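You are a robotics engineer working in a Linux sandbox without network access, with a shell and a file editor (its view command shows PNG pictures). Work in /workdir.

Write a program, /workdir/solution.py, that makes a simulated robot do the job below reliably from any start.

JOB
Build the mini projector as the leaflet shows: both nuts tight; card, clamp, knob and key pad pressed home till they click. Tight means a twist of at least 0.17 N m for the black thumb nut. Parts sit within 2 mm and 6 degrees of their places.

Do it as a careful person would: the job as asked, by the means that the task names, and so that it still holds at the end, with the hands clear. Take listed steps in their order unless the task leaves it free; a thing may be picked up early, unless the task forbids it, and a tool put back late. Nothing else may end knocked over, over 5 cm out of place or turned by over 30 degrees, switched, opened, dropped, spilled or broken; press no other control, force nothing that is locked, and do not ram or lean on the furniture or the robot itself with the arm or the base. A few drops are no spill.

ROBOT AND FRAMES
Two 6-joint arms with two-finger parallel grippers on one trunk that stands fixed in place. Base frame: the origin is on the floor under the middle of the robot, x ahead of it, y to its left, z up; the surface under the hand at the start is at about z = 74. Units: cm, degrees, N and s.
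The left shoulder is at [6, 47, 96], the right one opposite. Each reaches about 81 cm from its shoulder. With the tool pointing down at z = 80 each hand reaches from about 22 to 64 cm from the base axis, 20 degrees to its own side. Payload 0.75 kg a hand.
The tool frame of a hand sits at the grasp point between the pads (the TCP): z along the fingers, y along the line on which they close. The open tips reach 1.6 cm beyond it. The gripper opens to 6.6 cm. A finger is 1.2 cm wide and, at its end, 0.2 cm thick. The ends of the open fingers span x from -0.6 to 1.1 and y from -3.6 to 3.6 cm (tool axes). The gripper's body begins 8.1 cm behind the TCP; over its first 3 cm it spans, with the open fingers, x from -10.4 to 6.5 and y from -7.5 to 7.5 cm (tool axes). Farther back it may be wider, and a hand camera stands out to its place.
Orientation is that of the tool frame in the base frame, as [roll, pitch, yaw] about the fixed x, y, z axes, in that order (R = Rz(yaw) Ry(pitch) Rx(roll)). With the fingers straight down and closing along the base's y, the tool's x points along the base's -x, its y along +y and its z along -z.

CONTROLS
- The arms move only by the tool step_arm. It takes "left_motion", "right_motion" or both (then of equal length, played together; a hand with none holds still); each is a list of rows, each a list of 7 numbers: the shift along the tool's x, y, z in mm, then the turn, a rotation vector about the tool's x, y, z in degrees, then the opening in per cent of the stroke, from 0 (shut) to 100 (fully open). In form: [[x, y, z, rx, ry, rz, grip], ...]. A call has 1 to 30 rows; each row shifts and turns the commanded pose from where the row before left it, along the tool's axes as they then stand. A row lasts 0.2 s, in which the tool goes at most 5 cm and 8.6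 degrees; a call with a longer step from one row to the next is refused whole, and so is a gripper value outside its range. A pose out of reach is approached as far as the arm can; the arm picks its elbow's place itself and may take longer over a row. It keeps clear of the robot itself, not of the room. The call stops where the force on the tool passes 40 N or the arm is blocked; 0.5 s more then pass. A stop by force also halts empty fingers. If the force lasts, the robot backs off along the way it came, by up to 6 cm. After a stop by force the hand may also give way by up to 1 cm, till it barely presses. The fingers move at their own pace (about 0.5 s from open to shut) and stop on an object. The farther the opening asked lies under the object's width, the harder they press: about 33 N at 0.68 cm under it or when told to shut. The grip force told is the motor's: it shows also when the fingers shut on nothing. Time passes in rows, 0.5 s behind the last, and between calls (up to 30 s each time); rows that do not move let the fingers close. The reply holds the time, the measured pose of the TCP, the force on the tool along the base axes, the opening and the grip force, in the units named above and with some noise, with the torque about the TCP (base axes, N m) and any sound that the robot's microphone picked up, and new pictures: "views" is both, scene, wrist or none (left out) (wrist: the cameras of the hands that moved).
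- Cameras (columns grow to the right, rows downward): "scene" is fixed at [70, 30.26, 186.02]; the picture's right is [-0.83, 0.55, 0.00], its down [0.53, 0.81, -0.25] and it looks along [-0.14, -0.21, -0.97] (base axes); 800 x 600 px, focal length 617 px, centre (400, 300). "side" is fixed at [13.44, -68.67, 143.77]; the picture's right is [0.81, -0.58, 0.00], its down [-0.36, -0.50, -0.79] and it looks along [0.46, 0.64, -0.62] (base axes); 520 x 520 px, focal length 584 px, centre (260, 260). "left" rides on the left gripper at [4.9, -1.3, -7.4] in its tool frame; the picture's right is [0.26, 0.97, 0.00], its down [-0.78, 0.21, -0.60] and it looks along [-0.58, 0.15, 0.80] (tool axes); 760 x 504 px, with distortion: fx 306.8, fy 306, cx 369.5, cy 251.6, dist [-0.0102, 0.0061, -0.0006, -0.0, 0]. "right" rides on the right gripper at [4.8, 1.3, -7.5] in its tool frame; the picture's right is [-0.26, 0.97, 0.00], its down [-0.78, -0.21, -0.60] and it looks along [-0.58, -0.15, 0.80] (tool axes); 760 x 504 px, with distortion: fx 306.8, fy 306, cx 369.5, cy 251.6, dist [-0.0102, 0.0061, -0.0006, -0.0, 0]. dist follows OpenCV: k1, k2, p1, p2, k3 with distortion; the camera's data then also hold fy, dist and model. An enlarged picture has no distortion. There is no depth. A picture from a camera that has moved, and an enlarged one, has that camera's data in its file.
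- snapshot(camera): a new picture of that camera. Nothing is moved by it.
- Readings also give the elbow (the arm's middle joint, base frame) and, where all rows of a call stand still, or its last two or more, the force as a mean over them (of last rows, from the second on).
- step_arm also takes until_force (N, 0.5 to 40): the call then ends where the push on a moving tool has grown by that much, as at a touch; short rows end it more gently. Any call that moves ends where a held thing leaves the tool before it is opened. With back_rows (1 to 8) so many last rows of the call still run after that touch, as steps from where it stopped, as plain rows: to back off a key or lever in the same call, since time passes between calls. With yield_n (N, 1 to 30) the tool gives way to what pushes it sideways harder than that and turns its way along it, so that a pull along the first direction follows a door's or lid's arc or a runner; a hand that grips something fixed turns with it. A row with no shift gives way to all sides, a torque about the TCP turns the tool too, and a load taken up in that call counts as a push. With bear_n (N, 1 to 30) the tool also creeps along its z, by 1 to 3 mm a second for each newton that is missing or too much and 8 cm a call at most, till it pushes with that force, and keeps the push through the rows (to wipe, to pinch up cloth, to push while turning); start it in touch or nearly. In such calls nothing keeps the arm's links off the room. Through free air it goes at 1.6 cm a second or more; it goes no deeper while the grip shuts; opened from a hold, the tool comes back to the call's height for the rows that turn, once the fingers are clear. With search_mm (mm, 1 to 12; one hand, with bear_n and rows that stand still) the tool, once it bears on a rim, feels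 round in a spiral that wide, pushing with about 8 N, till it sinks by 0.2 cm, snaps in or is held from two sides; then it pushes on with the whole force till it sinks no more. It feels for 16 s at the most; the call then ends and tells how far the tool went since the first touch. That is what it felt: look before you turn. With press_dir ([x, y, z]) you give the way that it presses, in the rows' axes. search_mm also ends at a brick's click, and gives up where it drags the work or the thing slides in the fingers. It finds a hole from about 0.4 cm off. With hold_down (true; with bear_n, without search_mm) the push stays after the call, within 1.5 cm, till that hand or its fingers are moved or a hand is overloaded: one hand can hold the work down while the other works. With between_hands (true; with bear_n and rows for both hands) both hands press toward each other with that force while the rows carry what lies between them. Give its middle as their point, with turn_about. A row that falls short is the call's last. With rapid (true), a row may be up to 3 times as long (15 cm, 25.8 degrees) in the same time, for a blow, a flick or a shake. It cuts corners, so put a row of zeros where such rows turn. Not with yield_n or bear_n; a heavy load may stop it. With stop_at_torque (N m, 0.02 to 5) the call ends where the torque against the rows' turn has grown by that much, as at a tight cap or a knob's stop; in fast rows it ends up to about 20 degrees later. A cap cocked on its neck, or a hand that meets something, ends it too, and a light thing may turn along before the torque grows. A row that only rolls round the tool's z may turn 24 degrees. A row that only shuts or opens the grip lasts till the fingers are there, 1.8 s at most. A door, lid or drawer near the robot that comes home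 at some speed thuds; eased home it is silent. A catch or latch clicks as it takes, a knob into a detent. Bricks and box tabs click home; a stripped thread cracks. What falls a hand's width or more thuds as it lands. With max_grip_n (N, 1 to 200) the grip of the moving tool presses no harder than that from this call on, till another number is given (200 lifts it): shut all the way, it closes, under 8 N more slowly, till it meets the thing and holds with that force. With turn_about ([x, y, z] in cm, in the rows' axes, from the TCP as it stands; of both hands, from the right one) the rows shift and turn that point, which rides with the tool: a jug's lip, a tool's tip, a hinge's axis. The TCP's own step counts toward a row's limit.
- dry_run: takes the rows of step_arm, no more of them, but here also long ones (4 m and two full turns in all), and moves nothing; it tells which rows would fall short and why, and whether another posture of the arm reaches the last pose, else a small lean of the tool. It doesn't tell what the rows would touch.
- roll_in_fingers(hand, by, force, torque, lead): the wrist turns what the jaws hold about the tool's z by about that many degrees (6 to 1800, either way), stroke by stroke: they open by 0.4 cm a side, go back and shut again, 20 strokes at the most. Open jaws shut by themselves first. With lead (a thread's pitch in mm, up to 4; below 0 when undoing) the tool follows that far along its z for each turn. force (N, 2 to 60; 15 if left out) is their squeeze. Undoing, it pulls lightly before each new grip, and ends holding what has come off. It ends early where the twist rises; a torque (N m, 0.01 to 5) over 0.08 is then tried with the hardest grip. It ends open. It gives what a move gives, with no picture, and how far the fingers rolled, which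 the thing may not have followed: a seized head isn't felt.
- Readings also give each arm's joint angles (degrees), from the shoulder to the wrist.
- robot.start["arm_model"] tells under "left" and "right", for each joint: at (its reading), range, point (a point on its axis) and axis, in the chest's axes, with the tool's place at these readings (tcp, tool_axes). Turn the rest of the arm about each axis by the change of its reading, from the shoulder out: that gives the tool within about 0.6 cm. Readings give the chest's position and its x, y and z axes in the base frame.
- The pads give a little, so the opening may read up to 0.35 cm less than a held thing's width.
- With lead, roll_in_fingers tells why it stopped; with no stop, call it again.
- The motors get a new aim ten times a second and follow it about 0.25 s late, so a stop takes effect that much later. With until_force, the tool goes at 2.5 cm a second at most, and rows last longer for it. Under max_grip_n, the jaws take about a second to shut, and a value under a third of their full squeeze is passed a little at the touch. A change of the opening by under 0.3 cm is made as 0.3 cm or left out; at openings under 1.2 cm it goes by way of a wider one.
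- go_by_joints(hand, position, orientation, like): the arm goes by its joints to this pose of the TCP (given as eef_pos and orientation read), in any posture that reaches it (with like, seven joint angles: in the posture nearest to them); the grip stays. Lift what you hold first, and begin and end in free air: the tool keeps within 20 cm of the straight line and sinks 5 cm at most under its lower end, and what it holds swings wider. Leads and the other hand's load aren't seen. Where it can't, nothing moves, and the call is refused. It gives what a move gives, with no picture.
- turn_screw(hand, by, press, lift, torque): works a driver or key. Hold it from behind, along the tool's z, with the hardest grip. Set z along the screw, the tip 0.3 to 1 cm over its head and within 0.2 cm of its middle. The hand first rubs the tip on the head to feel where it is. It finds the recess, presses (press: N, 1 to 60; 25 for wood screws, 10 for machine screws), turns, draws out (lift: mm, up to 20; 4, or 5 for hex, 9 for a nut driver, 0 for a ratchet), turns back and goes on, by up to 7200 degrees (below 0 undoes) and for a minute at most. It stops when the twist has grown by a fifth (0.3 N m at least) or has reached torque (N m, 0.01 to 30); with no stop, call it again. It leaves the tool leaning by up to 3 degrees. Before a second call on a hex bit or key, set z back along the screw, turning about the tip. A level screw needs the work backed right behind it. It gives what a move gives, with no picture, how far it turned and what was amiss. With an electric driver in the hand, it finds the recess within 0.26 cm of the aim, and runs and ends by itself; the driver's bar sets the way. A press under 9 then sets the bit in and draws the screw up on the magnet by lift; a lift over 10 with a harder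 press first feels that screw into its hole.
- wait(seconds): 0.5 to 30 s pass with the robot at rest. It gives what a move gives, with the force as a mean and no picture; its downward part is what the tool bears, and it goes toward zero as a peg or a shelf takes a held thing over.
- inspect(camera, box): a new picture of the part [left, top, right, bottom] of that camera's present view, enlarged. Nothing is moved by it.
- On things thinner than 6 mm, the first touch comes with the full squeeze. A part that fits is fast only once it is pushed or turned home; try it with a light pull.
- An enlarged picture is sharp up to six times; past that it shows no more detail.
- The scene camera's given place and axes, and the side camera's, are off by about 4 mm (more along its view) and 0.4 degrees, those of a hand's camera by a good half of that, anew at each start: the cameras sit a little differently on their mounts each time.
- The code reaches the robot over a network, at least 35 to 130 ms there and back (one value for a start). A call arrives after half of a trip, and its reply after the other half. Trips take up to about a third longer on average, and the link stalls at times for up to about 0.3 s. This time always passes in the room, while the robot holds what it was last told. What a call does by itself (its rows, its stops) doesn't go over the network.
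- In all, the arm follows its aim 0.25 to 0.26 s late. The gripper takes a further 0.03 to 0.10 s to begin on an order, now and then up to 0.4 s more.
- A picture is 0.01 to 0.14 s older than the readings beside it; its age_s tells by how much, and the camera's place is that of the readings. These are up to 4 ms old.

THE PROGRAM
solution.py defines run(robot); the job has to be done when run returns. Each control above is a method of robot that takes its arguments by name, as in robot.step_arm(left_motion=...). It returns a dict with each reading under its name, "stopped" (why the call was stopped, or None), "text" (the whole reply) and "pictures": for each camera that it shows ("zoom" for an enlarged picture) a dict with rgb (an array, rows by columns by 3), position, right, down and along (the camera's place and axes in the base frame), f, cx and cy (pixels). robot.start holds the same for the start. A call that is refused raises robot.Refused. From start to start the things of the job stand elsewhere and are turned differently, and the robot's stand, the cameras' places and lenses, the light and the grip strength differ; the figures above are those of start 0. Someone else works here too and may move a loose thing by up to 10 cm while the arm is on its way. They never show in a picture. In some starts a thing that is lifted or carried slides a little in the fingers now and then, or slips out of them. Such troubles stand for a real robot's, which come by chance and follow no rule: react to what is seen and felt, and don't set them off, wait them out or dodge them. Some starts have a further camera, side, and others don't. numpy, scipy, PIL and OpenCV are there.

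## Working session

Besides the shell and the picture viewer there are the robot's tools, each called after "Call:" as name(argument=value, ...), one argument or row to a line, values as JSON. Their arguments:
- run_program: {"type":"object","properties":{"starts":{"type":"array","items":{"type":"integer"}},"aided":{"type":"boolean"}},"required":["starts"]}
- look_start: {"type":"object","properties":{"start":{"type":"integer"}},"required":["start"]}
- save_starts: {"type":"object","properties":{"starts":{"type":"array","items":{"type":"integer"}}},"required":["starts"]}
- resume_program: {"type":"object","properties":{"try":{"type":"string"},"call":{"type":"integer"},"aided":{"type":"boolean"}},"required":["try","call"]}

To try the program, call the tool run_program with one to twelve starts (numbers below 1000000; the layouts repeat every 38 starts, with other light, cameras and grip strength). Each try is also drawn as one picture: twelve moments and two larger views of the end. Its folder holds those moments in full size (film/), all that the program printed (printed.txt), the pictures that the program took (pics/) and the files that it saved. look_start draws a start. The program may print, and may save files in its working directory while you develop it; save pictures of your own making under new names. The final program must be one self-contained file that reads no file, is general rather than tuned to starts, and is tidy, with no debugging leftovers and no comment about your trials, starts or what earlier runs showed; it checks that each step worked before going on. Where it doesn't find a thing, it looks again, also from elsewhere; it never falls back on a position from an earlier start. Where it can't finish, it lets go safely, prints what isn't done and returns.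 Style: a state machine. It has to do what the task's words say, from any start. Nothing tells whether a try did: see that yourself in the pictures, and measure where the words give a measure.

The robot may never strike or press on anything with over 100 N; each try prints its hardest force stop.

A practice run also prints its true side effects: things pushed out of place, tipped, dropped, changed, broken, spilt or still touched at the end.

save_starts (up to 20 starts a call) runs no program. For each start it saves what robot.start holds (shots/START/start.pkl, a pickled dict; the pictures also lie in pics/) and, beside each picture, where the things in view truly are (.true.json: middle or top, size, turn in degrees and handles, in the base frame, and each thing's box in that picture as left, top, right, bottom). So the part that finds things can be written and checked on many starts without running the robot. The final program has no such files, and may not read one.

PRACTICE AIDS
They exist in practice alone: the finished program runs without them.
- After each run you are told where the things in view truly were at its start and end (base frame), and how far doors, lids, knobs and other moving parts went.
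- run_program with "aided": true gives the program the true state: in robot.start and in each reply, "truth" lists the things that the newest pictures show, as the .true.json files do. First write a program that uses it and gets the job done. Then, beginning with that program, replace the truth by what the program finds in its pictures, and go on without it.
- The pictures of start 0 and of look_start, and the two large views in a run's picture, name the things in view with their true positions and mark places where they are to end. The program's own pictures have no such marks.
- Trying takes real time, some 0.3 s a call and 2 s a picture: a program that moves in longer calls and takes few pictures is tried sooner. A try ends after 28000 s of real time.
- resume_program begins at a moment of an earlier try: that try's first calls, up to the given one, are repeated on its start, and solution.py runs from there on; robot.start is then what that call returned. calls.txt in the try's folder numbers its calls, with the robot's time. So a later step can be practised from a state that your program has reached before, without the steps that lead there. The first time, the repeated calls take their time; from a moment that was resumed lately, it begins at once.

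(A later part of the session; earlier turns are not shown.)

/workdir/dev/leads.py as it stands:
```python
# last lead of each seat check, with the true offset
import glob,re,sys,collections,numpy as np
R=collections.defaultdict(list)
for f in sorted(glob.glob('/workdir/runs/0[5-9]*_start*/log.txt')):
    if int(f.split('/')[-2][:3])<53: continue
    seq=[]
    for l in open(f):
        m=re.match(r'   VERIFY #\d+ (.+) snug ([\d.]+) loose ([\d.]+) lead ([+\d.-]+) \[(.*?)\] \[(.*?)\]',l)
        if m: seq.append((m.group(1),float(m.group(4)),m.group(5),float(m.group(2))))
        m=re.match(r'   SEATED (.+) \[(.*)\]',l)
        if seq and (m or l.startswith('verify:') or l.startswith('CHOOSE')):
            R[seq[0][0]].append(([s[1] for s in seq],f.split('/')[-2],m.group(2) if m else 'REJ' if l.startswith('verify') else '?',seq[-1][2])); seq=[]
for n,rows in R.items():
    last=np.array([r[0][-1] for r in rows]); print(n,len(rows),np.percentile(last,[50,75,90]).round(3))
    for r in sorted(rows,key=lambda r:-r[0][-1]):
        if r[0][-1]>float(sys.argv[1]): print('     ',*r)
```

```bash
cd /workdir; ls; cd dev; export OMP_NUM_THREADS=1 OPENBLAS_NUM_THREADS=1; python short.py 068 | head -150
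```

```text
build.sh
data
dev
pics
runs
shots
solution.py
src
start0
302 t1151 cpu109 snaps 4 nuts ['2180/0.28', '2173/0.28'] | the projector is built | push:knob
315 t1234 cpu110 snaps 4 nuts ['2172/0.26', '2167/0.27'] | the projector is built | ROCK1:nut; push:keypad
319 t1421 cpu155 snaps 4 nuts ['2485/0.26', '2184/0.27'] | the projector is built | c136 lift: left arm held thing left tool; SEATED mirror [-0.4 1.0 2.0] OFF; c435 verify: lens does not sit in its place; c515 heard: thud ; c515 carry: right arm held thing left tool; ROCK1:nut
320 t1209 cpu114 snaps 4 nuts ['2179/0.29', '2183/0.27'] | the projector is built | ROCK1:card; ROCK1:nut
329 t1417 cpu114 snaps 4 nuts ['2499/0.30', '2166/0.27'] | the projector is built | ROCK1:cover; ROCK2:cover; ROCK1:cover; ROCK2:cover; ROCK1:nut*2
333 t1214 cpu108 snaps 4 nuts ['2171/0.26', '2179/0.28'] | the projector is built | ROCK1:nut; push:knob
340 t1301 cpu127 snaps 4 nuts ['2187/0.29', '2184/0.23'] | the projector is built | c62 grasp: board has moved; c68 approach: board has been moved; push:knob
355 t1605 cpu182 snaps 4 nuts ['2196/0.27', '2177/0.28'] | the projector is built | c105 grasp: board has moved; c111 approach: board is not where it was; c305 verify: white plate does not sit in its place; c400 verify: blue plate does not sit in its place; ROCK1:lens; c555 insert: lens has turned in fingers; ROCK1:lens; ROCK1:cover; ROCK2:cover
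362 t1248 cpu113 snaps 4 nuts ['2181/0.31', '2184/0.31'] | the projector is built | SWEEP; push:knob
389 t1345 cpu129 snaps 4 nuts ['2182/0.25', '2198/0.22'] | the projector is built | c118 grasp: board has moved; c123 approach: board is not where it was; ROCK1:lens; push:knob
398 t1466 cpu165 snaps 4 nuts ['2189/0.25', '2169/0.27'] | the projector is built | ROCK1:card; c476 carry: a pose is out of reach; c524 carry: a pose is out of reach; c550 carry: a pose is out of reach; ROCK1:cover; ROCK1:nut; push:keypad; push:knob
399 t1276 cpu115 snaps 4 nuts ['2187/0.27', '2166/0.33'] | the projector is built | ROCK1:nut*2
```

```bash
cd /workdir/dev; export OMP_NUM_THREADS=1 OPENBLAS_NUM_THREADS=1; python leads.py 0.012 2>&1 | tail -30; cat seg.sh; ls ../runs | tail -14
```

```text
      [0.085, 0.013] 054_start231 1.0 0.0 0.0 -0.1 0.1 1.6
fan 40 [0.    0.004 0.014]
      [0.287, 0.124, 0.041] 064_start306 -1.0 -0.0 0.0 -2.3 1.0 6.5
      [0.075, 0.034] 064_start331 -1.0 1.0 -0.0 -0.7 0.5 3.0
      [0.0, 0.032] 068_start320 -0.1 -1.1 0.0 -2.1 0.5 0.3
      [0.0, 0.02] 064_start300 0.0 0.0 0.0 -1.5 -0.2 4.0
      [0.0, 0.013] 064_start318 -0.1 -1.1 0.0 -2.3 0.3 1.6
mirror 40 [0.    0.    0.016]
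      [0.043, 0.075, 0.064, 0.07] 068_start319 -0.4 1.0 2.0 -1.1 1.3 4.0
      [0.026, 0.034] 054_start225 -0.1 -0.0 0.0 -0.1 1.1 1.3
      [0.127, 0.019] 054_start234 0.2 -1.0 0.0 0.7 -0.1 0.8
      [0.0, 0.019] 068_start329 0.2 -0.8 0.0 -0.9 -0.7 2.7
      [0.0, 0.016] 064_start367 1.0 0.0 0.0 1.3 0.2 0.4
      [0.004, 0.059, 0.015] 054_start233 -0.4 1.0 -0.0 -0.1 1.2 2.3
lens 43 [0. 0. 0.]
      [0.458, 0.472] 068_start319 REJ -1.8 -3.3 2.5
      [0.055, 0.091, 0.064, 0.066] 064_start306 -2.0 -1.1 3.2 0.2 1.3 2.5
      [0.088, 0.035] 064_start372 1.0 -1.1 3.2 -0.6 -1.2 1.8
      [0.026, 0.024, 0.024, 0.018] 065_start372 REJ 0.3 -1.1 1.8
cover 42 [0.    0.01  0.016]
      [0.086, 0.083, 0.079, 0.077] 064_start306 REJ 0.3 -0.7 3.1
      [0.032, 0.032] 054_start230 1.0 -1.0 -0.5 -0.3 -3.0 1.6
      [0.026, 0.026] 064_start372 1.0 -1.0 1.5 -0.1 -1.1 1.3
      [0.011, 0.017] 064_start325 1.0 0.3 -0.5 -0.6 -1.7 -0.1
      [0.015, 0.016] 064_start306 -1.0 1.0 1.5 1.1 0.9 1.1
      [0.023, 0.015] 068_start398 0.0 0.0 -0.5 -0.1 -3.1 -0.0
      [0.016, 0.013] 053_start224 -1.0 -0.2 -0.5 -1.5 -0.8 -0.6
      [0.01, 0.013] 054_start235 -0.0 -1.0 -0.5 -1.3 -2.8 -0.1
      [0.0, 0.013] 056_start237 0.0 0.0 -0.5 -1.2 -0.6 -0.7
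      [0.01, 0.013] 068_start315 1.0 1.0 -0.5 -0.5 -1.4 -0.6
#!/bin/bash
# seg.sh RUN_startN FROMCALL TOCALL
awk -v a=$2 -v b=$3 '/^[A-Z_]+ t=/{c=substr($4,2)+0} c>=a&&c<=b' /workdir/runs/$1/log.txt | cut -c1-${4:-190}
066_start318
067_start318
068_start302
068_start315
068_start319
068_start320
068_start329
068_start333
068_start340
068_start355
068_start362
068_start389
068_start398
068_start399
```

```bash
cd /workdir; cat src/80_job.py
```

```text
# ---------------------------------------------------------------- the job, as a state machine

IN_HAND = np.diag(np.square([0.12, 0.04, 0.12, 1.2 * DEG, 2.5 * DEG, 1.2 * DEG]))
SET_FREE, NUDGED = spread(0.12, 0.12, 2, 2), spread(0.07, 0.003, 0.02, 0.4)
ELBOW_ROOM = Shape([box(13, 10, (0, 7), GREY, True)], 5)
ROCKING = ((2.5, 0.12), (4.5, 0.22), (7.0, 0.32))
CATCH = {None: 0.0, "click": 0.2, "screw": 0.55}
ENTRY = {None: 0.4, "click": 0.2, "screw": 0.32}
STROKE, TIGHT = 160.0, 0.17
CHASSIS_WEIGHT, SHOULDER_LIMIT = 6.0, 16.2
VIEWPOINTS = ((-50, 20, 0.3), (50, 20, 0.3), (0, 24, 0.85), (120, 24, 0.85), (-120, 24, 0.85), (-70, 24, 0.85), (70, 24, 0.85), (0, 30, 0.3))
SWEEP = ((21, 14), (21, -14), (21, 38), (21, -36), (49, 25), (49, -25), (66, 18), (66, -18), (64, 50), (62, -42))
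MOST_TROUBLES = 40


class Job:
    """Each state is a method that returns the next one."""

    def __init__(self, robot):
        self.robot, self.world = robot, World(robot)
        self.planner, self.arms = Planner(self.world), self.world.arms
        self.chassis, self.bench = self.world.named("chassis"), None
        self.steps, self.sprung = list(LEAFLET_STEPS), []
        self.troubles = self.fumbles = self.misfits = self.swept = 0
        self.arm = self.thing = self.leg = self.step = self.host = self.turned = None

    def run(self):
        state = self.survey
        while state:
            note("state", self, state.__name__)
            try:
                state = state()
            except (Trouble, self.robot.Refused) as trouble:
                print("%s: %s" % (state.__name__, trouble))
                self.troubles += 1
                state = self.recover if self.troubles < MOST_TROUBLES + 5 else None
        undone = self.sprung + [step.name for step in self.steps]
        print("not done: " + ", ".join(undone) if undone else "the projector is built")

    @property
    def holding(self):
        return self.thing is not None and self.thing.held

    @property
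    def seating(self):
        return bool(self.step and self.leg and self.leg.final)

    @property
    def clicked(self):
        return self.seating and self.step.finish == "click" and self.arm.heard.rfind("snap") > self.arm.heard.rfind("pop")

    # -- moving about

    def carried(self, arm):
        return [thing for thing in self.world.things if thing.parent is arm.tool]

    def travel(self, arm, pose):
        """Goes by the joints between two high poses, drawing the hand in and up as far as it takes to pass everything."""
        if arm.adrift:
            arm.jump(arm.pose)
        start, end = inverse(arm.hand, arm.pose), inverse(arm.hand, pose)
        if np.isnan([start, end]).any():
            raise Trouble("a pose is out of reach")
        load = self.carried(arm)
        parts = [(shape, inv(arm.pose) @ T) for shape, T in arm.hand_items()] + [(thing.shape, thing.local) for thing in load]
        obstacles, tucked = self.world.obstacles(*load), np.array([0, -5, 92, 0, 93, 0])

        def pose_at(t, tuck):
            q = start + t * (end - start)
            return forward(arm.hand, q + tuck * math.sin(math.pi * t) ** 0.7 * (tucked - q) * (0, 1, 1, 1, 1, 0))

        best = (-np.inf, 0)
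        for tuck in (0, 0.15, 0.35, 0.65, 1):
            poses = [pose_at(t, tuck) for t in np.linspace(0, 1, 21)]
            distance, angle = np.sum([gap(*pair) for pair in zip(poses, poses[1:])], axis=0)
            tests = np.linspace(0, 1, 3 + int(distance / 2 + angle / 20))[1:-1]
            room = min(clearance(shape, pose_at(t, tuck) @ T, obstacles, 0.8) for t in tests for shape, T in parts)
            best = max(best, (room, -tuck, max(distance / 3.5, angle / 7)))
            if room >= 0.8 or distance < 3:
                break
        count = 1 + int(1.3 * best[2])
        eased = np.linspace(0, 1, count + 1)[1:]
        with contextlib.suppress(Shortfall):
            arm.glide([pose_at(min(1.0, 0.35 * t + 0.65 * t * t * (3 - 2 * t)), -best[1]) for t in eased] + [pose])

    def corners(self, arm):
        return np.vstack([apply(arm.pose, HAND_CORNERS)] + [apply(thing.pose, thing.shape.vertices) for thing in self.carried(arm)])

    def headroom(self, arm):
        """How far the hand, with what it holds, has to rise before it can travel."""
        return TRAVEL_HEIGHT - self.corners(arm)[:, 2].min()

    def rise(self, arm):
        """Brings the hand out from under the ledge and up to where it can travel, drawing it in if it is at full stretch."""
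        headroom, (x, _, z) = self.headroom(arm), self.corners(arm).T
        if headroom > 0.5:
            out = shift((LEDGE_FRONT + LEDGE_GUARD - x[z < LEDGE_TOP]).max(initial=0)) @ arm.pose
            first, tops = raised(out, min(1.8, headroom)), [drawn_in(arm.hand, raised(out, headroom), distance) for distance in range(9)]
            top = next((top for top in tops if np.isfinite(strain(arm.hand, top))), first)
            with contextlib.suppress(Shortfall):
                arm.glide(line(arm.pose, first, 0.8) + line(first, top))

    def park(self, arm):
        if not arm.parked:
            pose = tool_down(14, -72 * MIRROR[arm.hand], 106, -70 * MIRROR[arm.hand])
            if arm.aim is None:
                arm.jump(pose)
            else:
                self.rise(arm)
                self.travel(arm, pose)
            arm.parked = True

    def take_over(self, hand):
        """Makes this hand the working one; the other gets out of its way."""
        for arm in self.arms.values():
            if arm.hand != hand:
                self.park(arm)
        self.arm = self.arms[hand]
        self.rise(self.arm)

    def viewpoint(self, arm, point, distance, swing, slope):
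        """A pose from which the hand's camera sees a place past the ledge, or None. The line of sight has this slope
        to the fingers, and is turned by swing from facing away from the shoulder."""
        bearing = math.atan2(*(point - SHOULDER[arm.hand])[1::-1]) / DEG
        for lean, back in ((0, 0), (15, 0), (30, 0), (0, 15), (0, 30), (0, 45)):
            pose = turn(1, back) @ turn(2, bearing) @ turn(1, -lean) @ turn(2, swing) @ turn(1, 180)
            sight = pose[:3, :3] @ unit([-slope, 0, 1])
            pose[:3, 3] = point - distance * sight - pose[:3, :3] @ arm.mount[:3, 3]
            if (point[0] + (LEDGE_TOP - point[2]) * sight[0] / sight[2] > LEDGE_FRONT + 3 and strain(arm.hand, pose) < 2.5
                    and all(clearance(shape, pose, self.world.obstacles(), 2.5) > 2 for shape in (PALM, jaws(FULL_OPENING)))):
                return pose
        return None

    def peer(self, arm, point, distance, swing, slope=0.3):
        """Brings a hand's camera to see a place; False if it cannot get there."""
        pose = self.viewpoint(arm, point, distance, swing, slope)
        if pose is not None:
            if not self.carried(arm):
                arm.grip = FULL_OPENING
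            self.travel(arm, pose)
        return pose is not None

    def look(self, thing, slacks, least=0.27):
        """Measures a thing, after the thing it sits in. Returns the picture, and which of them is not there."""
        view = self.world.view(self.arm.hand, thing.centre, thing.shape.radius + 2)
        host_seen = not thing.host or self.world.measure(view, thing.host, slacks)
        if thing.host and host_seen and self.world.measure(view, thing, SNUG, 0.22) or self.world.measure(view, thing, slacks, least):
            return view, None
        return view, thing if host_seen else thing.host

    def audit(self):
        moved = self.world.audit()
        if moved:
            raise Trouble("the %s has been moved" % moved[0].name)

    # -- finding things

    def calibrate(self):
        """A hand looks at a large thing from several sides, which shows the errors of its joints and camera."""
        arm = self.arm
        large = [t for t in self.world.things if t.known and t.kind.large and t.name != "leaflet" and not t.parent]
        target = min(large, key=lambda t: np.linalg.norm(t.centre - SHOULDER[arm.hand]) - 15 * (t is self.chassis), default=None)
        for swing, distance in ((-70, 27), (0, 29), (70, 24)) if target else ():
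            if self.peer(arm, target.centre, distance, swing):
                view = self.world.view(arm.hand)
                self.world.measure_fingers(view, arm)
                for thing in sorted(large, key=lambda t: t is not target):
                    if view.inside(view.project(thing.centre), 40) and np.linalg.norm(thing.centre - target.centre) < 30:
                        self.world.measure(view, thing, WIDE, 0.35)
        arm.calibrated = True
        return self.choose

    def survey(self):
        """Both arms stand aside and the scene camera looks the table over."""
        for arm in self.arms.values():
            self.park(arm)
        self.seek("scene")
        for thing in self.world.things:
            thing.sought = False
        return self.sweep if self.needed() else self.choose

    def seek(self, eye):
        """Looks for what is missing. Every third hunt for a fallen part is left to the hands."""
        self.world.discover(eye)
        for thing in self.needed():
            if thing.lost and not thing.found:
                thing.hunts += eye == "scene"
                if eye != "scene" or thing.hunts % 3:
                    self.world.rummage(eye, thing)

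    def needed(self):
        """The things still to be worked with whose place is not known. One that was often hunted for waits for its turn."""
        names = [self.chassis.name] + [step.name for step in self.steps]
        return [thing for thing in self.world.things if not thing.known and not thing.seated
                and (thing.sought or thing.name in (names if thing.hunts < 5 else names[:2]))]

    def sweep(self):
        """The hands look for what the scene camera could not see, from another side in each round."""
        for _ in SWEEP:
            (x, y), veer = SWEEP[self.swept % len(SWEEP)], (0, -35, 35)[self.swept // len(SWEEP) % 3]
            self.swept += 1
            self.take_over("left" if y > 0 else "right")
            if not self.arm.calibrated:
                self.calibrate()
            swing = math.copysign(min(70, 4 * (55 - abs(y))), y) * (x < 30)
            if any(self.peer(self.arm, np.array([x, y, TABLE]), 32, swing + extra) for extra in (veer, 0)):
                self.seek(self.arm.hand)
            if not self.needed():
                return self.choose
        for thing in self.needed():
            if not thing.found:
                self.world.forget(thing)
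        raise Trouble("cannot find the " + ", ".join(thing.name for thing in self.needed()))

    def examine(self):
        """Looks at a part from close by and from several sides, till one of the ways in which it may lie stands out."""
        thing, looks, rivals = self.thing, [], [(1.0, Fit(self.thing.pose, spread(0.2, 0.2, 4, 5)))]
        self.take_over(min(HANDS, key=lambda hand: np.linalg.norm(thing.centre - SHOULDER[hand])))
        if not self.arm.calibrated:
            return self.calibrate
        for swing, distance, slope in VIEWPOINTS:
            unclear = len(looks) < 2 or len(looks) < 5 and len(rivals) > 1 and rivals[1][0] > 0.76 * rivals[0][0]
            if unclear and self.peer(self.arm, thing.centre, distance + 6 * thing.kind.large, swing, slope):
                look = self.world.glimpse(self.close_view(), thing)
                if in_sight(*look, thing.shape, thing.pose):
                    looks.append(look)
                    rivals = self.world.reconsider(looks, thing, rivals)
        if not rivals or thing.lost and not looks:
            self.lose(thing)
        thing.doubtful = False
        return self.choose

    def lose(self, thing):
        """Gives up the place where a thing was believed to be, and looks round it."""
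        thing.phantoms.append(thing.centre[:2])
        self.world.forget(thing)
        self.world.discover(self.arm.hand)
        raise Trouble("the %s is not where it was" % thing.name)

    # -- deciding

    def choose(self):
        """Picks the next errand: clearing the bench, setting the chassis there, or the leaflet's next step."""
        if not self.steps or self.troubles >= MOST_TROUBLES:
            return self.let_go if self.holding else self.finish
        if self.needed():
            return self.survey
        if self.turned is not None:
            self.take_over(self.leg.hand)
            return self.screw
        doubtful = [thing for thing in self.world.things if thing.doubtful and thing.known]
        if doubtful and not self.holding:
            self.thing, self.leg = doubtful[0], None
            return self.examine
        legs = self.carry_on() if self.holding else self.prepare() or self.next_step()
        if not legs:
            if self.holding:
                return self.let_go
            self.thing.doubtful, self.leg = True, None
            raise Trouble("no way to take the " + self.thing.name)
        self.leg = legs[0]
        note("plan", self, legs)
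        self.take_over(self.leg.hand)
        self.arm.heard = ""
        return self.carry if self.holding else self.approach if self.arm.calibrated else self.calibrate

    def prepare(self):
        """The legs of the next carry that sets up the work place, if there is one."""
        self.step = self.host = None
        if len(self.steps) < len(LEAFLET_STEPS):
            return []
        if self.bench is None:
            self.bench = self.planner.bench(self.chassis)
        hits = self.planner.in_the_way(self.bench[None])
        moving = gap(self.chassis.pose, self.bench)[0] > 3 or gap(self.chassis.pose, self.bench)[1] > 12
        self.world.reserved = [(ELBOW_ROOM, self.bench)]
        for self.thing, hit in zip(self.planner.loose_parts(), hits[:, 0]):
            if self.thing.moves < 2 and (hit and moving or self.planner.shut_in(self.thing, self.chassis, self.bench)):
                legs = self.planner.aside(self.thing)[1]
                if legs:
                    return legs
        self.thing, self.world.reserved = self.chassis, []
        if moving and not hits.any() and self.chassis.moves < 2:
            return self.planner.to_table(self.chassis, self.bench[None], np.zeros(1))[1]
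        return []

    def next_step(self):
        self.step, self.world.reserved = self.steps[0], []
        self.host = self.world.named(self.step.host)
        (_, legs), self.thing = min(((self.planner.to_seat(thing, self.step, self.host), thing) for thing in self.world.things
                                     if thing.name == self.step.name and not thing.seated), key=lambda plan: plan[0][0])
        return legs or self.make_room(self.thing)

    def make_room(self, wanted):
        """The legs that take away a loose part that keeps the hand from the wanted one, if there is one."""
        for thing, place in self.planner.blockers(wanted):
            self.world.reserved = [(ELBOW_ROOM, shift(*place))]
< truncated lines 300-432 >
... made anew."""
        arm, thing = self.arm, self.thing
        pose = raised(self.goal(), lift_for(thing.shape, self.leg.goal))
        blinds = self.seating and thing.kind.large
        self.travel(arm, self.beside(pose) if blinds else pose)
        self.sight(not blinds or self.shown(arm.pose) > 30)
        if blinds or not self.seating:
            self.audit()
        distance, angle = gap(inv(squared(thing.local, thing.grip)), self.leg.grip.pose)
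        if (distance > 0.45 or angle > 8) and self.fumbles < 3:
            self.fumbles += 0.5
            return self.choose
        if blinds:
            arm.glide(line(arm.pose, raised(self.goal(), lift_for(thing.shape, self.leg.goal))))
        return self.insert if self.seating else self.set_down

    def height(self):
        """How far the held part's foot is above its place."""
        return -self.arm.miss(self.goal(), self.thing.local[:3, 3])[2]

    def way_down(self, gate):
        """Poses that bring the held part squarely over a gate and down toward it."""
        arm = self.arm
        above = raised(gate, max(arm.pose[2, 3] - gate[2, 3], 2 * RUN_IN))
        return line(arm.pose, above) + line(above, raised(gate, 2 * RUN_IN))

    def set_down(self):
        arm, goal = self.arm, self.goal()
        arm.line_up(goal, self.way_down(goal), 0.0)
        arm.creep(goal, 0.3, 0.5)
        arm.creep(goal, -0.3)
        return self.release

    def hover(self, mouth, lead):
        """Brings the part to just over the mouth of its seat, and anew if the arm comes down askew. Returns the gate pose."""
        arm, depth, large = self.arm, self.step.depth, self.thing.kind.large
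        for askew in (0.18, 0.3, 0.0):
            gate = raised(self.goal(), mouth)
            arm.line_up(gate, self.way_down(gate), 0.5 if large else 1.0)
            self.sight(not large, lead)
            gate = raised(self.goal(), mouth)
            for height, gain in ((2.2, 0.5), (1.2, 0.4), (0.75, 0.5), (0.35, 0.4)):
                if height + depth - mouth < arm.height - 0.3:
                    arm.creep(gate, height + depth - mouth, gain)
            if large or np.linalg.norm(arm.error[:2]) < askew:
                break
        return gate

    def insert(self):
        """Lowers the part into its seat. If it cannot be rocked in, it is lifted and aimed anew."""
        arm, depth, large = self.arm, self.step.depth, self.thing.kind.large
        for attempt in range(4):
            mouth = 5.6 if large and not attempt else depth
            gate = self.hover(mouth, 1.18 if attempt % 2 else 1.45)
            arm.creep(gate, depth - mouth - 0.5)
            note("descend", self, self.height(), depth, arm.miss(self.goal(), self.thing.local[:3, 3]))
            if self.height() < depth - 0.35 and self.step.finish != "screw":
                arm.creep(gate, -mouth - (0.25 if self.step.finish or large else 0.1))
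            if self.work_in():
                return self.press if self.step.finish == "click" else self.release
        raise Trouble("the %s does not enter its seat" % self.thing.name)

    def rock_down(self, levels):
        """Rocks the part toward the bottom of its guides, more firmly while it sticks."""
        arm, catch, levels = self.arm, CATCH[self.step.finish], list(levels)
        for _ in range(3 * len(levels)):
            if not levels or self.clicked or self.height() < max(catch + 0.12, 0.22):
                break
            before, (force, size) = self.height(), levels[0]
            arm.rock(raised(self.goal(), max(catch, before - 0.3)), force, size if before > self.step.depth - 0.4 else min(size, 0.15))
            note("rock", self, len(ROCKING) - len(levels), before)
            if self.height() > before - 0.15:
                levels.pop(0)

    def work_in(self):
        """True once the part is well inside its guides. A picture tells whether it has only slid up in the fingers.
        A nut is not rocked hard, as that would tip it off its stud."""
        levels = ROCKING[:2] if self.step.finish == "screw" else ROCKING
        self.rock_down(levels)
        if not self.clicked:
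            before, height = self.thing.local, self.height()
            self.world.measure(self.close_view(), self.thing, NARROW, lead=1.6)
            if gap(before, self.thing.local)[1] > 9:
                raise Trouble("the %s has turned in the fingers" % self.thing.name)
            if self.height() > height + 0.07:
                self.rock_down(levels[:-1])
        return self.clicked or self.height() < self.step.depth - ENTRY[self.step.finish]

    def press(self):
        """Pushes the part home through the grip, harder and harder until it clicks."""
        arm = self.arm
        pose = raised(arm.pose, -max(0.0, min(self.height(), 0.25)))
        for force in (10, 15, 20):
            note("press", self, force, self.height())
            if self.clicked:
                break
            arm.send([arm.leaning(pose, force)] * 2)
        note("press", self, 0, self.height())
        return self.release

    def release(self):
        arm, thing = self.arm, self.thing
        if self.seating:
            arm.send([arm.leaning(arm.pose, 0)])
            thing.attach(self.host, thing.pose, SET_FREE)
            self.chassis.loosen(NUDGED)
        else:
            held_at = thing.pose
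            self.world.lay(thing, held_at)
            thing.fade(0.0, spread(0.4, 0.02, 0.1, 3))
            thing.moves += 1
            thing.doubtful = self.fumbles >= 1 or gap(held_at, thing.pose)[1] > 8 or thing.kind.rest_near(held_at)[0] >= thing.kind.usual
        if self.seating and self.step.finish == "screw":
            self.turned = 0.0
            return self.screw
        self.withdraw(self.leg.grip.span + (0.5 if self.seating else 1.0))
        if self.seating and self.step.finish == "click" and not self.clicked:
            return self.push_home
        return self.verify if self.seating else self.choose

    def withdraw(self, opening):
        """Opens the fingers and draws them off, going on past the stop that tells of the thing leaving them."""
        arm = self.arm
        arm.set_grip(opening)
        top = raised(arm.pose, max(5.0, self.headroom(arm)), way_out(arm.pose))
        try:
            arm.glide(line(arm.pose, top, 1.5))
        except Trouble:
            arm.glide(line(arm.pose, top, 1.5))

    def round_nut(self):
        """The tool pose with the fingers round the nut on its stud, and the wrist at the start of a stroke."""
        pose = shift(*apply(self.host.pose, self.step.seat[:3, 3])) @ turn(0, 180) @ shift(z=-TIP - 0.55)
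        return pose @ turn(2, -STROKE - MIRROR[self.arm.hand] * self.arm.angles(pose)[5]) @ shift(-0.1)

    def return_to_nut(self):
        """Comes back from above, once the nut shows on its stud."""
        arm, thing = self.arm, self.thing
        self.travel(arm, raised(self.round_nut(), 7))
        gone = self.look(thing, WIDE)[1]
        if gone:
            self.world.forget(gone)
        if gone is thing or not gone and np.linalg.norm((thing.local - self.step.seat)[:2, 3]) > 0.35:
            self.turned = None
        if gone or self.turned is None:
            raise Trouble("the nut does not show on its stud")
        arm.glide(line(arm.pose, self.round_nut(), 1.0))

    def regrip(self):
        """Opens the fingers, winds the wrist back, looks where the stud is now and takes the nut anew."""
        arm = self.arm
        arm.set_grip(3.8)
        if arm.miss(self.round_nut())[2] < -2:
            self.return_to_nut()
        else:
            arm.play(arm.roll_rows(-STROKE - arm.roll, 24))
        before = self.round_nut()
        self.chassis.loosen(NUDGED * 9)
        self.sight_work(self.close_view())
        pose = self.round_nut()
        if gap(before, pose)[0] > 0.8:
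            return False
        arm.glide([pose] * 2)
        for slack in (0.13, 0.14, 0.17, 0.2, 0.24, 0.28, 0.32):
            if np.linalg.norm(arm.miss(pose)) > slack:
                arm.settle(pose)
        arm.set_grip(0)
        return self.leg.grip.width - 0.45 < arm.opening < self.leg.grip.width + 0.25

    def screw(self):
        """Runs the nut down stroke by stroke till the twist stops the wrist, then makes sure of that twist."""
        arm, limit = self.arm, TIGHT + 0.05
        for _ in range(14):
            if not self.regrip():
                break
            stopped = arm.play(arm.roll_rows(2 * STROKE, 24 if self.turned < 1400 else 11), stop_at_torque=limit)
            self.turned += arm.roll + STROKE
            note("stroke", self, self.turned, stopped)
            if not self.fingers_full() or stopped and "torque" not in stopped:
                break
            for _ in range(4 if stopped or arm.twist > TIGHT else 0):
                arm.play(arm.roll_rows(2.5, 1.25) + arm.rows_to([arm.aim] * 2))
                note("stroke", self, self.turned, "")
                if arm.twist > limit + 0.03:
                    self.withdraw(3.8)
                    return self.verify
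            if stopped and self.turned > 1800:
                limit = max(TIGHT, limit - 0.02)
        self.world.forget(self.chassis)
        self.withdraw(3.8)
        raise Trouble("the nut is not tight yet")

    def push_home(self):
        """Presses on the part's top with the shut fingertips until it clicks: first by degrees, then with one firm push."""
        arm, thing = self.arm, self.thing
        for forces in ((14, 20, 25, 29, 33, 37, 41), (20, 26, 46)):
            if self.look(thing, NARROW)[1] or gap(thing.local, self.seat())[0] > 1.2:
                break
            top = apply(thing.pose, (0, 0, thing.shape.high[2]))
            bearing = math.atan2(*(top - SHOULDER[arm.hand])[1::-1]) / DEG
            pose = min((shift(*top) @ turn(2, bearing) @ turn(1, -lean) @ turn(2, heading(thing.pose) + half - bearing) @ turn(1, 180)
                        @ shift(-TIP_MIDDLE, 0, -TIP) for lean in (0, 10, 20) for half in (0, 180)), key=lambda T: strain(arm.hand, T))
            arm.grip = 0.0
            self.travel(arm, raised(pose, 5))
            arm.line_up(pose, self.way_down(pose))
            arm.creep(pose, 0.4, 0.5)
            arm.creep(pose, -0.2)
            for force in forces:
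                stopped = arm.play(arm.rows_to([arm.leaning(pose, force)] * 2))
                note("press", self, force, -arm.miss(pose)[2])
                if stopped or self.clicked:
                    break
            arm.send([arm.leaning(arm.pose, 0)])
            arm.glide(line(arm.pose, raised(pose, 5), 1.5))
            arm.set_grip(3.0)
            if self.clicked:
                break
        return self.verify

    def seat(self):
        """The part's place in its host's frame, turned as the part is."""
        return min((self.step.seat @ twin for twin in self.thing.kind.twins), key=lambda T: gap(T, self.thing.local)[1])

    def shows_seated(self):
        """Looks at the seat from two sides, and from more while another pose fits the pictures better.
        If that pose stays ahead, the part is taken to be there. A nut that has run all the way down is on its stud."""
        thing, check, leeway = self.thing, SeatCheck(self.world, self.thing, self.seat()), self.thing.kind.leeway
        for swing in (None, 60, -60, 0):
            if swing is None or self.peer(self.arm, apply(self.host.pose @ check.seat, thing.shape.centre), 22, swing):
                view = self.close_view()
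                self.world.measure(view, self.chassis, SNUG if thing.kind.large else NARROW)
                if (self.turned or 0) > 1400:
                    return True
                check.add(view)
                if len(check.looks) > 1 and (check.passes(leeway * len(check.looks) / 4) or check.lead > 0.2):
                    break
        if check.passes(leeway + 0.02 * min(self.misfits, 3)):
            return True
        self.misfits += 1
        if check.rivals and check.rivals[0].merit > 0.27:
            thing.attach(self.host, self.host.pose @ check.rivals[0].pose, spread(0.2, 0.2, 3, 3))
        else:
            self.world.forget(thing)
        return False

    def verify(self):
        """A step is done when the part has clicked or, if it has no catch, shows in its seat."""
        thing, seat = self.thing, self.seat()
        if not self.clicked and not self.shows_seated():
            raise Trouble("the %s does not sit in its place" % thing.name)
        if self.step.finish == "click" and not self.clicked:
            raise Trouble("the %s has not clicked" % thing.name)
        if self.step.finish != "click" and "pop" in self.arm.heard:
            self.sprung.append("a catch that sprang open at the " + thing.name)
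        thing.attach(self.host, self.host.pose @ seat, spread(0.025, 0.01, 0.2, 0.3))
        thing.seated, self.turned, self.misfits, self.arm.heard = True, None, 0, ""
        note("seated", self)
        if self.steps.pop(0).name == "cover":
            self.world.close_up(self.chassis)
        return self.choose

    # -- when something went wrong

    def recover(self):
        """Gets the hand clear. What it still holds, it keeps."""
        arm, thing = self.arm, self.thing
        if arm is None:
            return self.choose
        arm.set_grip(arm.grip)
        if self.clicked:
            return self.release
        if self.holding and not self.fingers_full():
            self.world.forget(thing)
        if self.carried(arm):
            self.fumbles += 1
        else:
            arm.set_grip(max(arm.grip, arm.opening + 0.6), max_grip_n=200)
        if self.leg and thing:
            thing.shunned.append((self.leg.hand, self.leg.grip.pose))
        self.rise(arm)
        return self.choose

    def let_go(self):
        """Lowers what is held till it touches a free part of the table, and opens the fingers."""
        thing = self.thing
        self.take_over(thing.parent.parent.hand)
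        arm = self.arm
        nearest = LEDGE_FRONT + 2 + thing.centre[0] - self.corners(arm)[:, 0].min()
        spots = np.array([(x, y) for x in np.arange(nearest, 62, 3) for y in range(-36, 46, 3)])
        poses = np.array([shift(*spot - thing.centre[:2]) @ arm.pose for spot in spots])
        drop = self.corners(arm)[:, 2].min() - TABLE + 0.3
        room = np.minimum(self.world.room(spots, thing) - thing.shape.radius, 4)
        self.travel(arm, poses[np.argmax(room - strain(arm.hand, poses) - strain(arm.hand, shift(z=-drop) @ poses))])
        low = raised(arm.pose, TABLE - self.corners(arm)[:, 2].min() - 0.3)
        arm.play(arm.rows_to(arm.aims_along([arm.angles(pose) for pose in line(arm.pose, low, 1.0)])), until_force=12)
        self.world.forget(thing)
        arm.set_grip(arm.opening + 1.0)
        self.rise(arm)
        return self.choose

    def finish(self):
        for arm in self.arms.values():
            self.park(arm)


def run(robot):
    Job(robot).run()
```

```bash
cd /workdir/dev; grep -n "SEATED\|sit in\|thud\|left the tool" ../runs/068_start319/log.txt | cut -c1-200; ls ../runs/068_start319 | head -30
```

```text
110:   SEATED board [-0.4 -0.5 0.1]
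140:   SEATED speaker [-0.4 0.2 -0.0]
153:   TEXT c137 stopped in row 9 (left hand): the held thing left the tool; the commanded pose is now the measured one
154:lift: the left arm stopped in row 9 (left hand): the held thing left the tool; the commanded pose is now the measured one
216:   SEATED card [-0.4 -0.5 3.1] OFF
247:   SEATED funnel [-0.0 -0.8 0.0]
277:   SEATED lamp [-0.4 -1.3 -0.1]
309:   SEATED orange plate [-0.4 -0.2 -0.0]
341:   SEATED white plate [-0.4 -0.4 0.0]
372:   SEATED white plate [0.6 -0.7 0.0]
407:   SEATED blue plate [0.6 0.1 -0.0]
437:   SEATED fan [0.6 -1.1 0.0]
473:   SEATED mirror [-0.4 1.0 2.0] OFF
503:verify: the lens does not sit in its place
535:   SEATED lens [0.8 0.9 0.2]
583:   SEATED clamp [0.4 0.0 1.0]
598:   TEXT c516 heard: thud | stopped in row 3 (right hand): the held thing left the tool; the commanded pose is now the measured one
599:carry: the right arm stopped in row 3 (right hand): the held thing left the tool; the commanded pose is now the measured one
640:   SEATED cover [0.0 -1.0 -0.5]
697:   SEATED nut [-0.2 1.1 -1.0]
744:   SEATED nut [166.6 99.3 -1.0] OFF
calls.txt
film
film.png
log.pkl
log.txt
o001.jpg
o002.jpg
o003.jpg
o004.jpg
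o005.jpg
o006.jpg
o007.jpg
o008.jpg
o009.jpg
o010.jpg
o011.jpg
o012.jpg
o013.jpg
o014.jpg
o015.jpg
o016.jpg
o017.jpg
o018.jpg
o019.jpg
o020.jpg
o021.jpg
o022.jpg
o023.jpg
o024.jpg
o025.jpg
```

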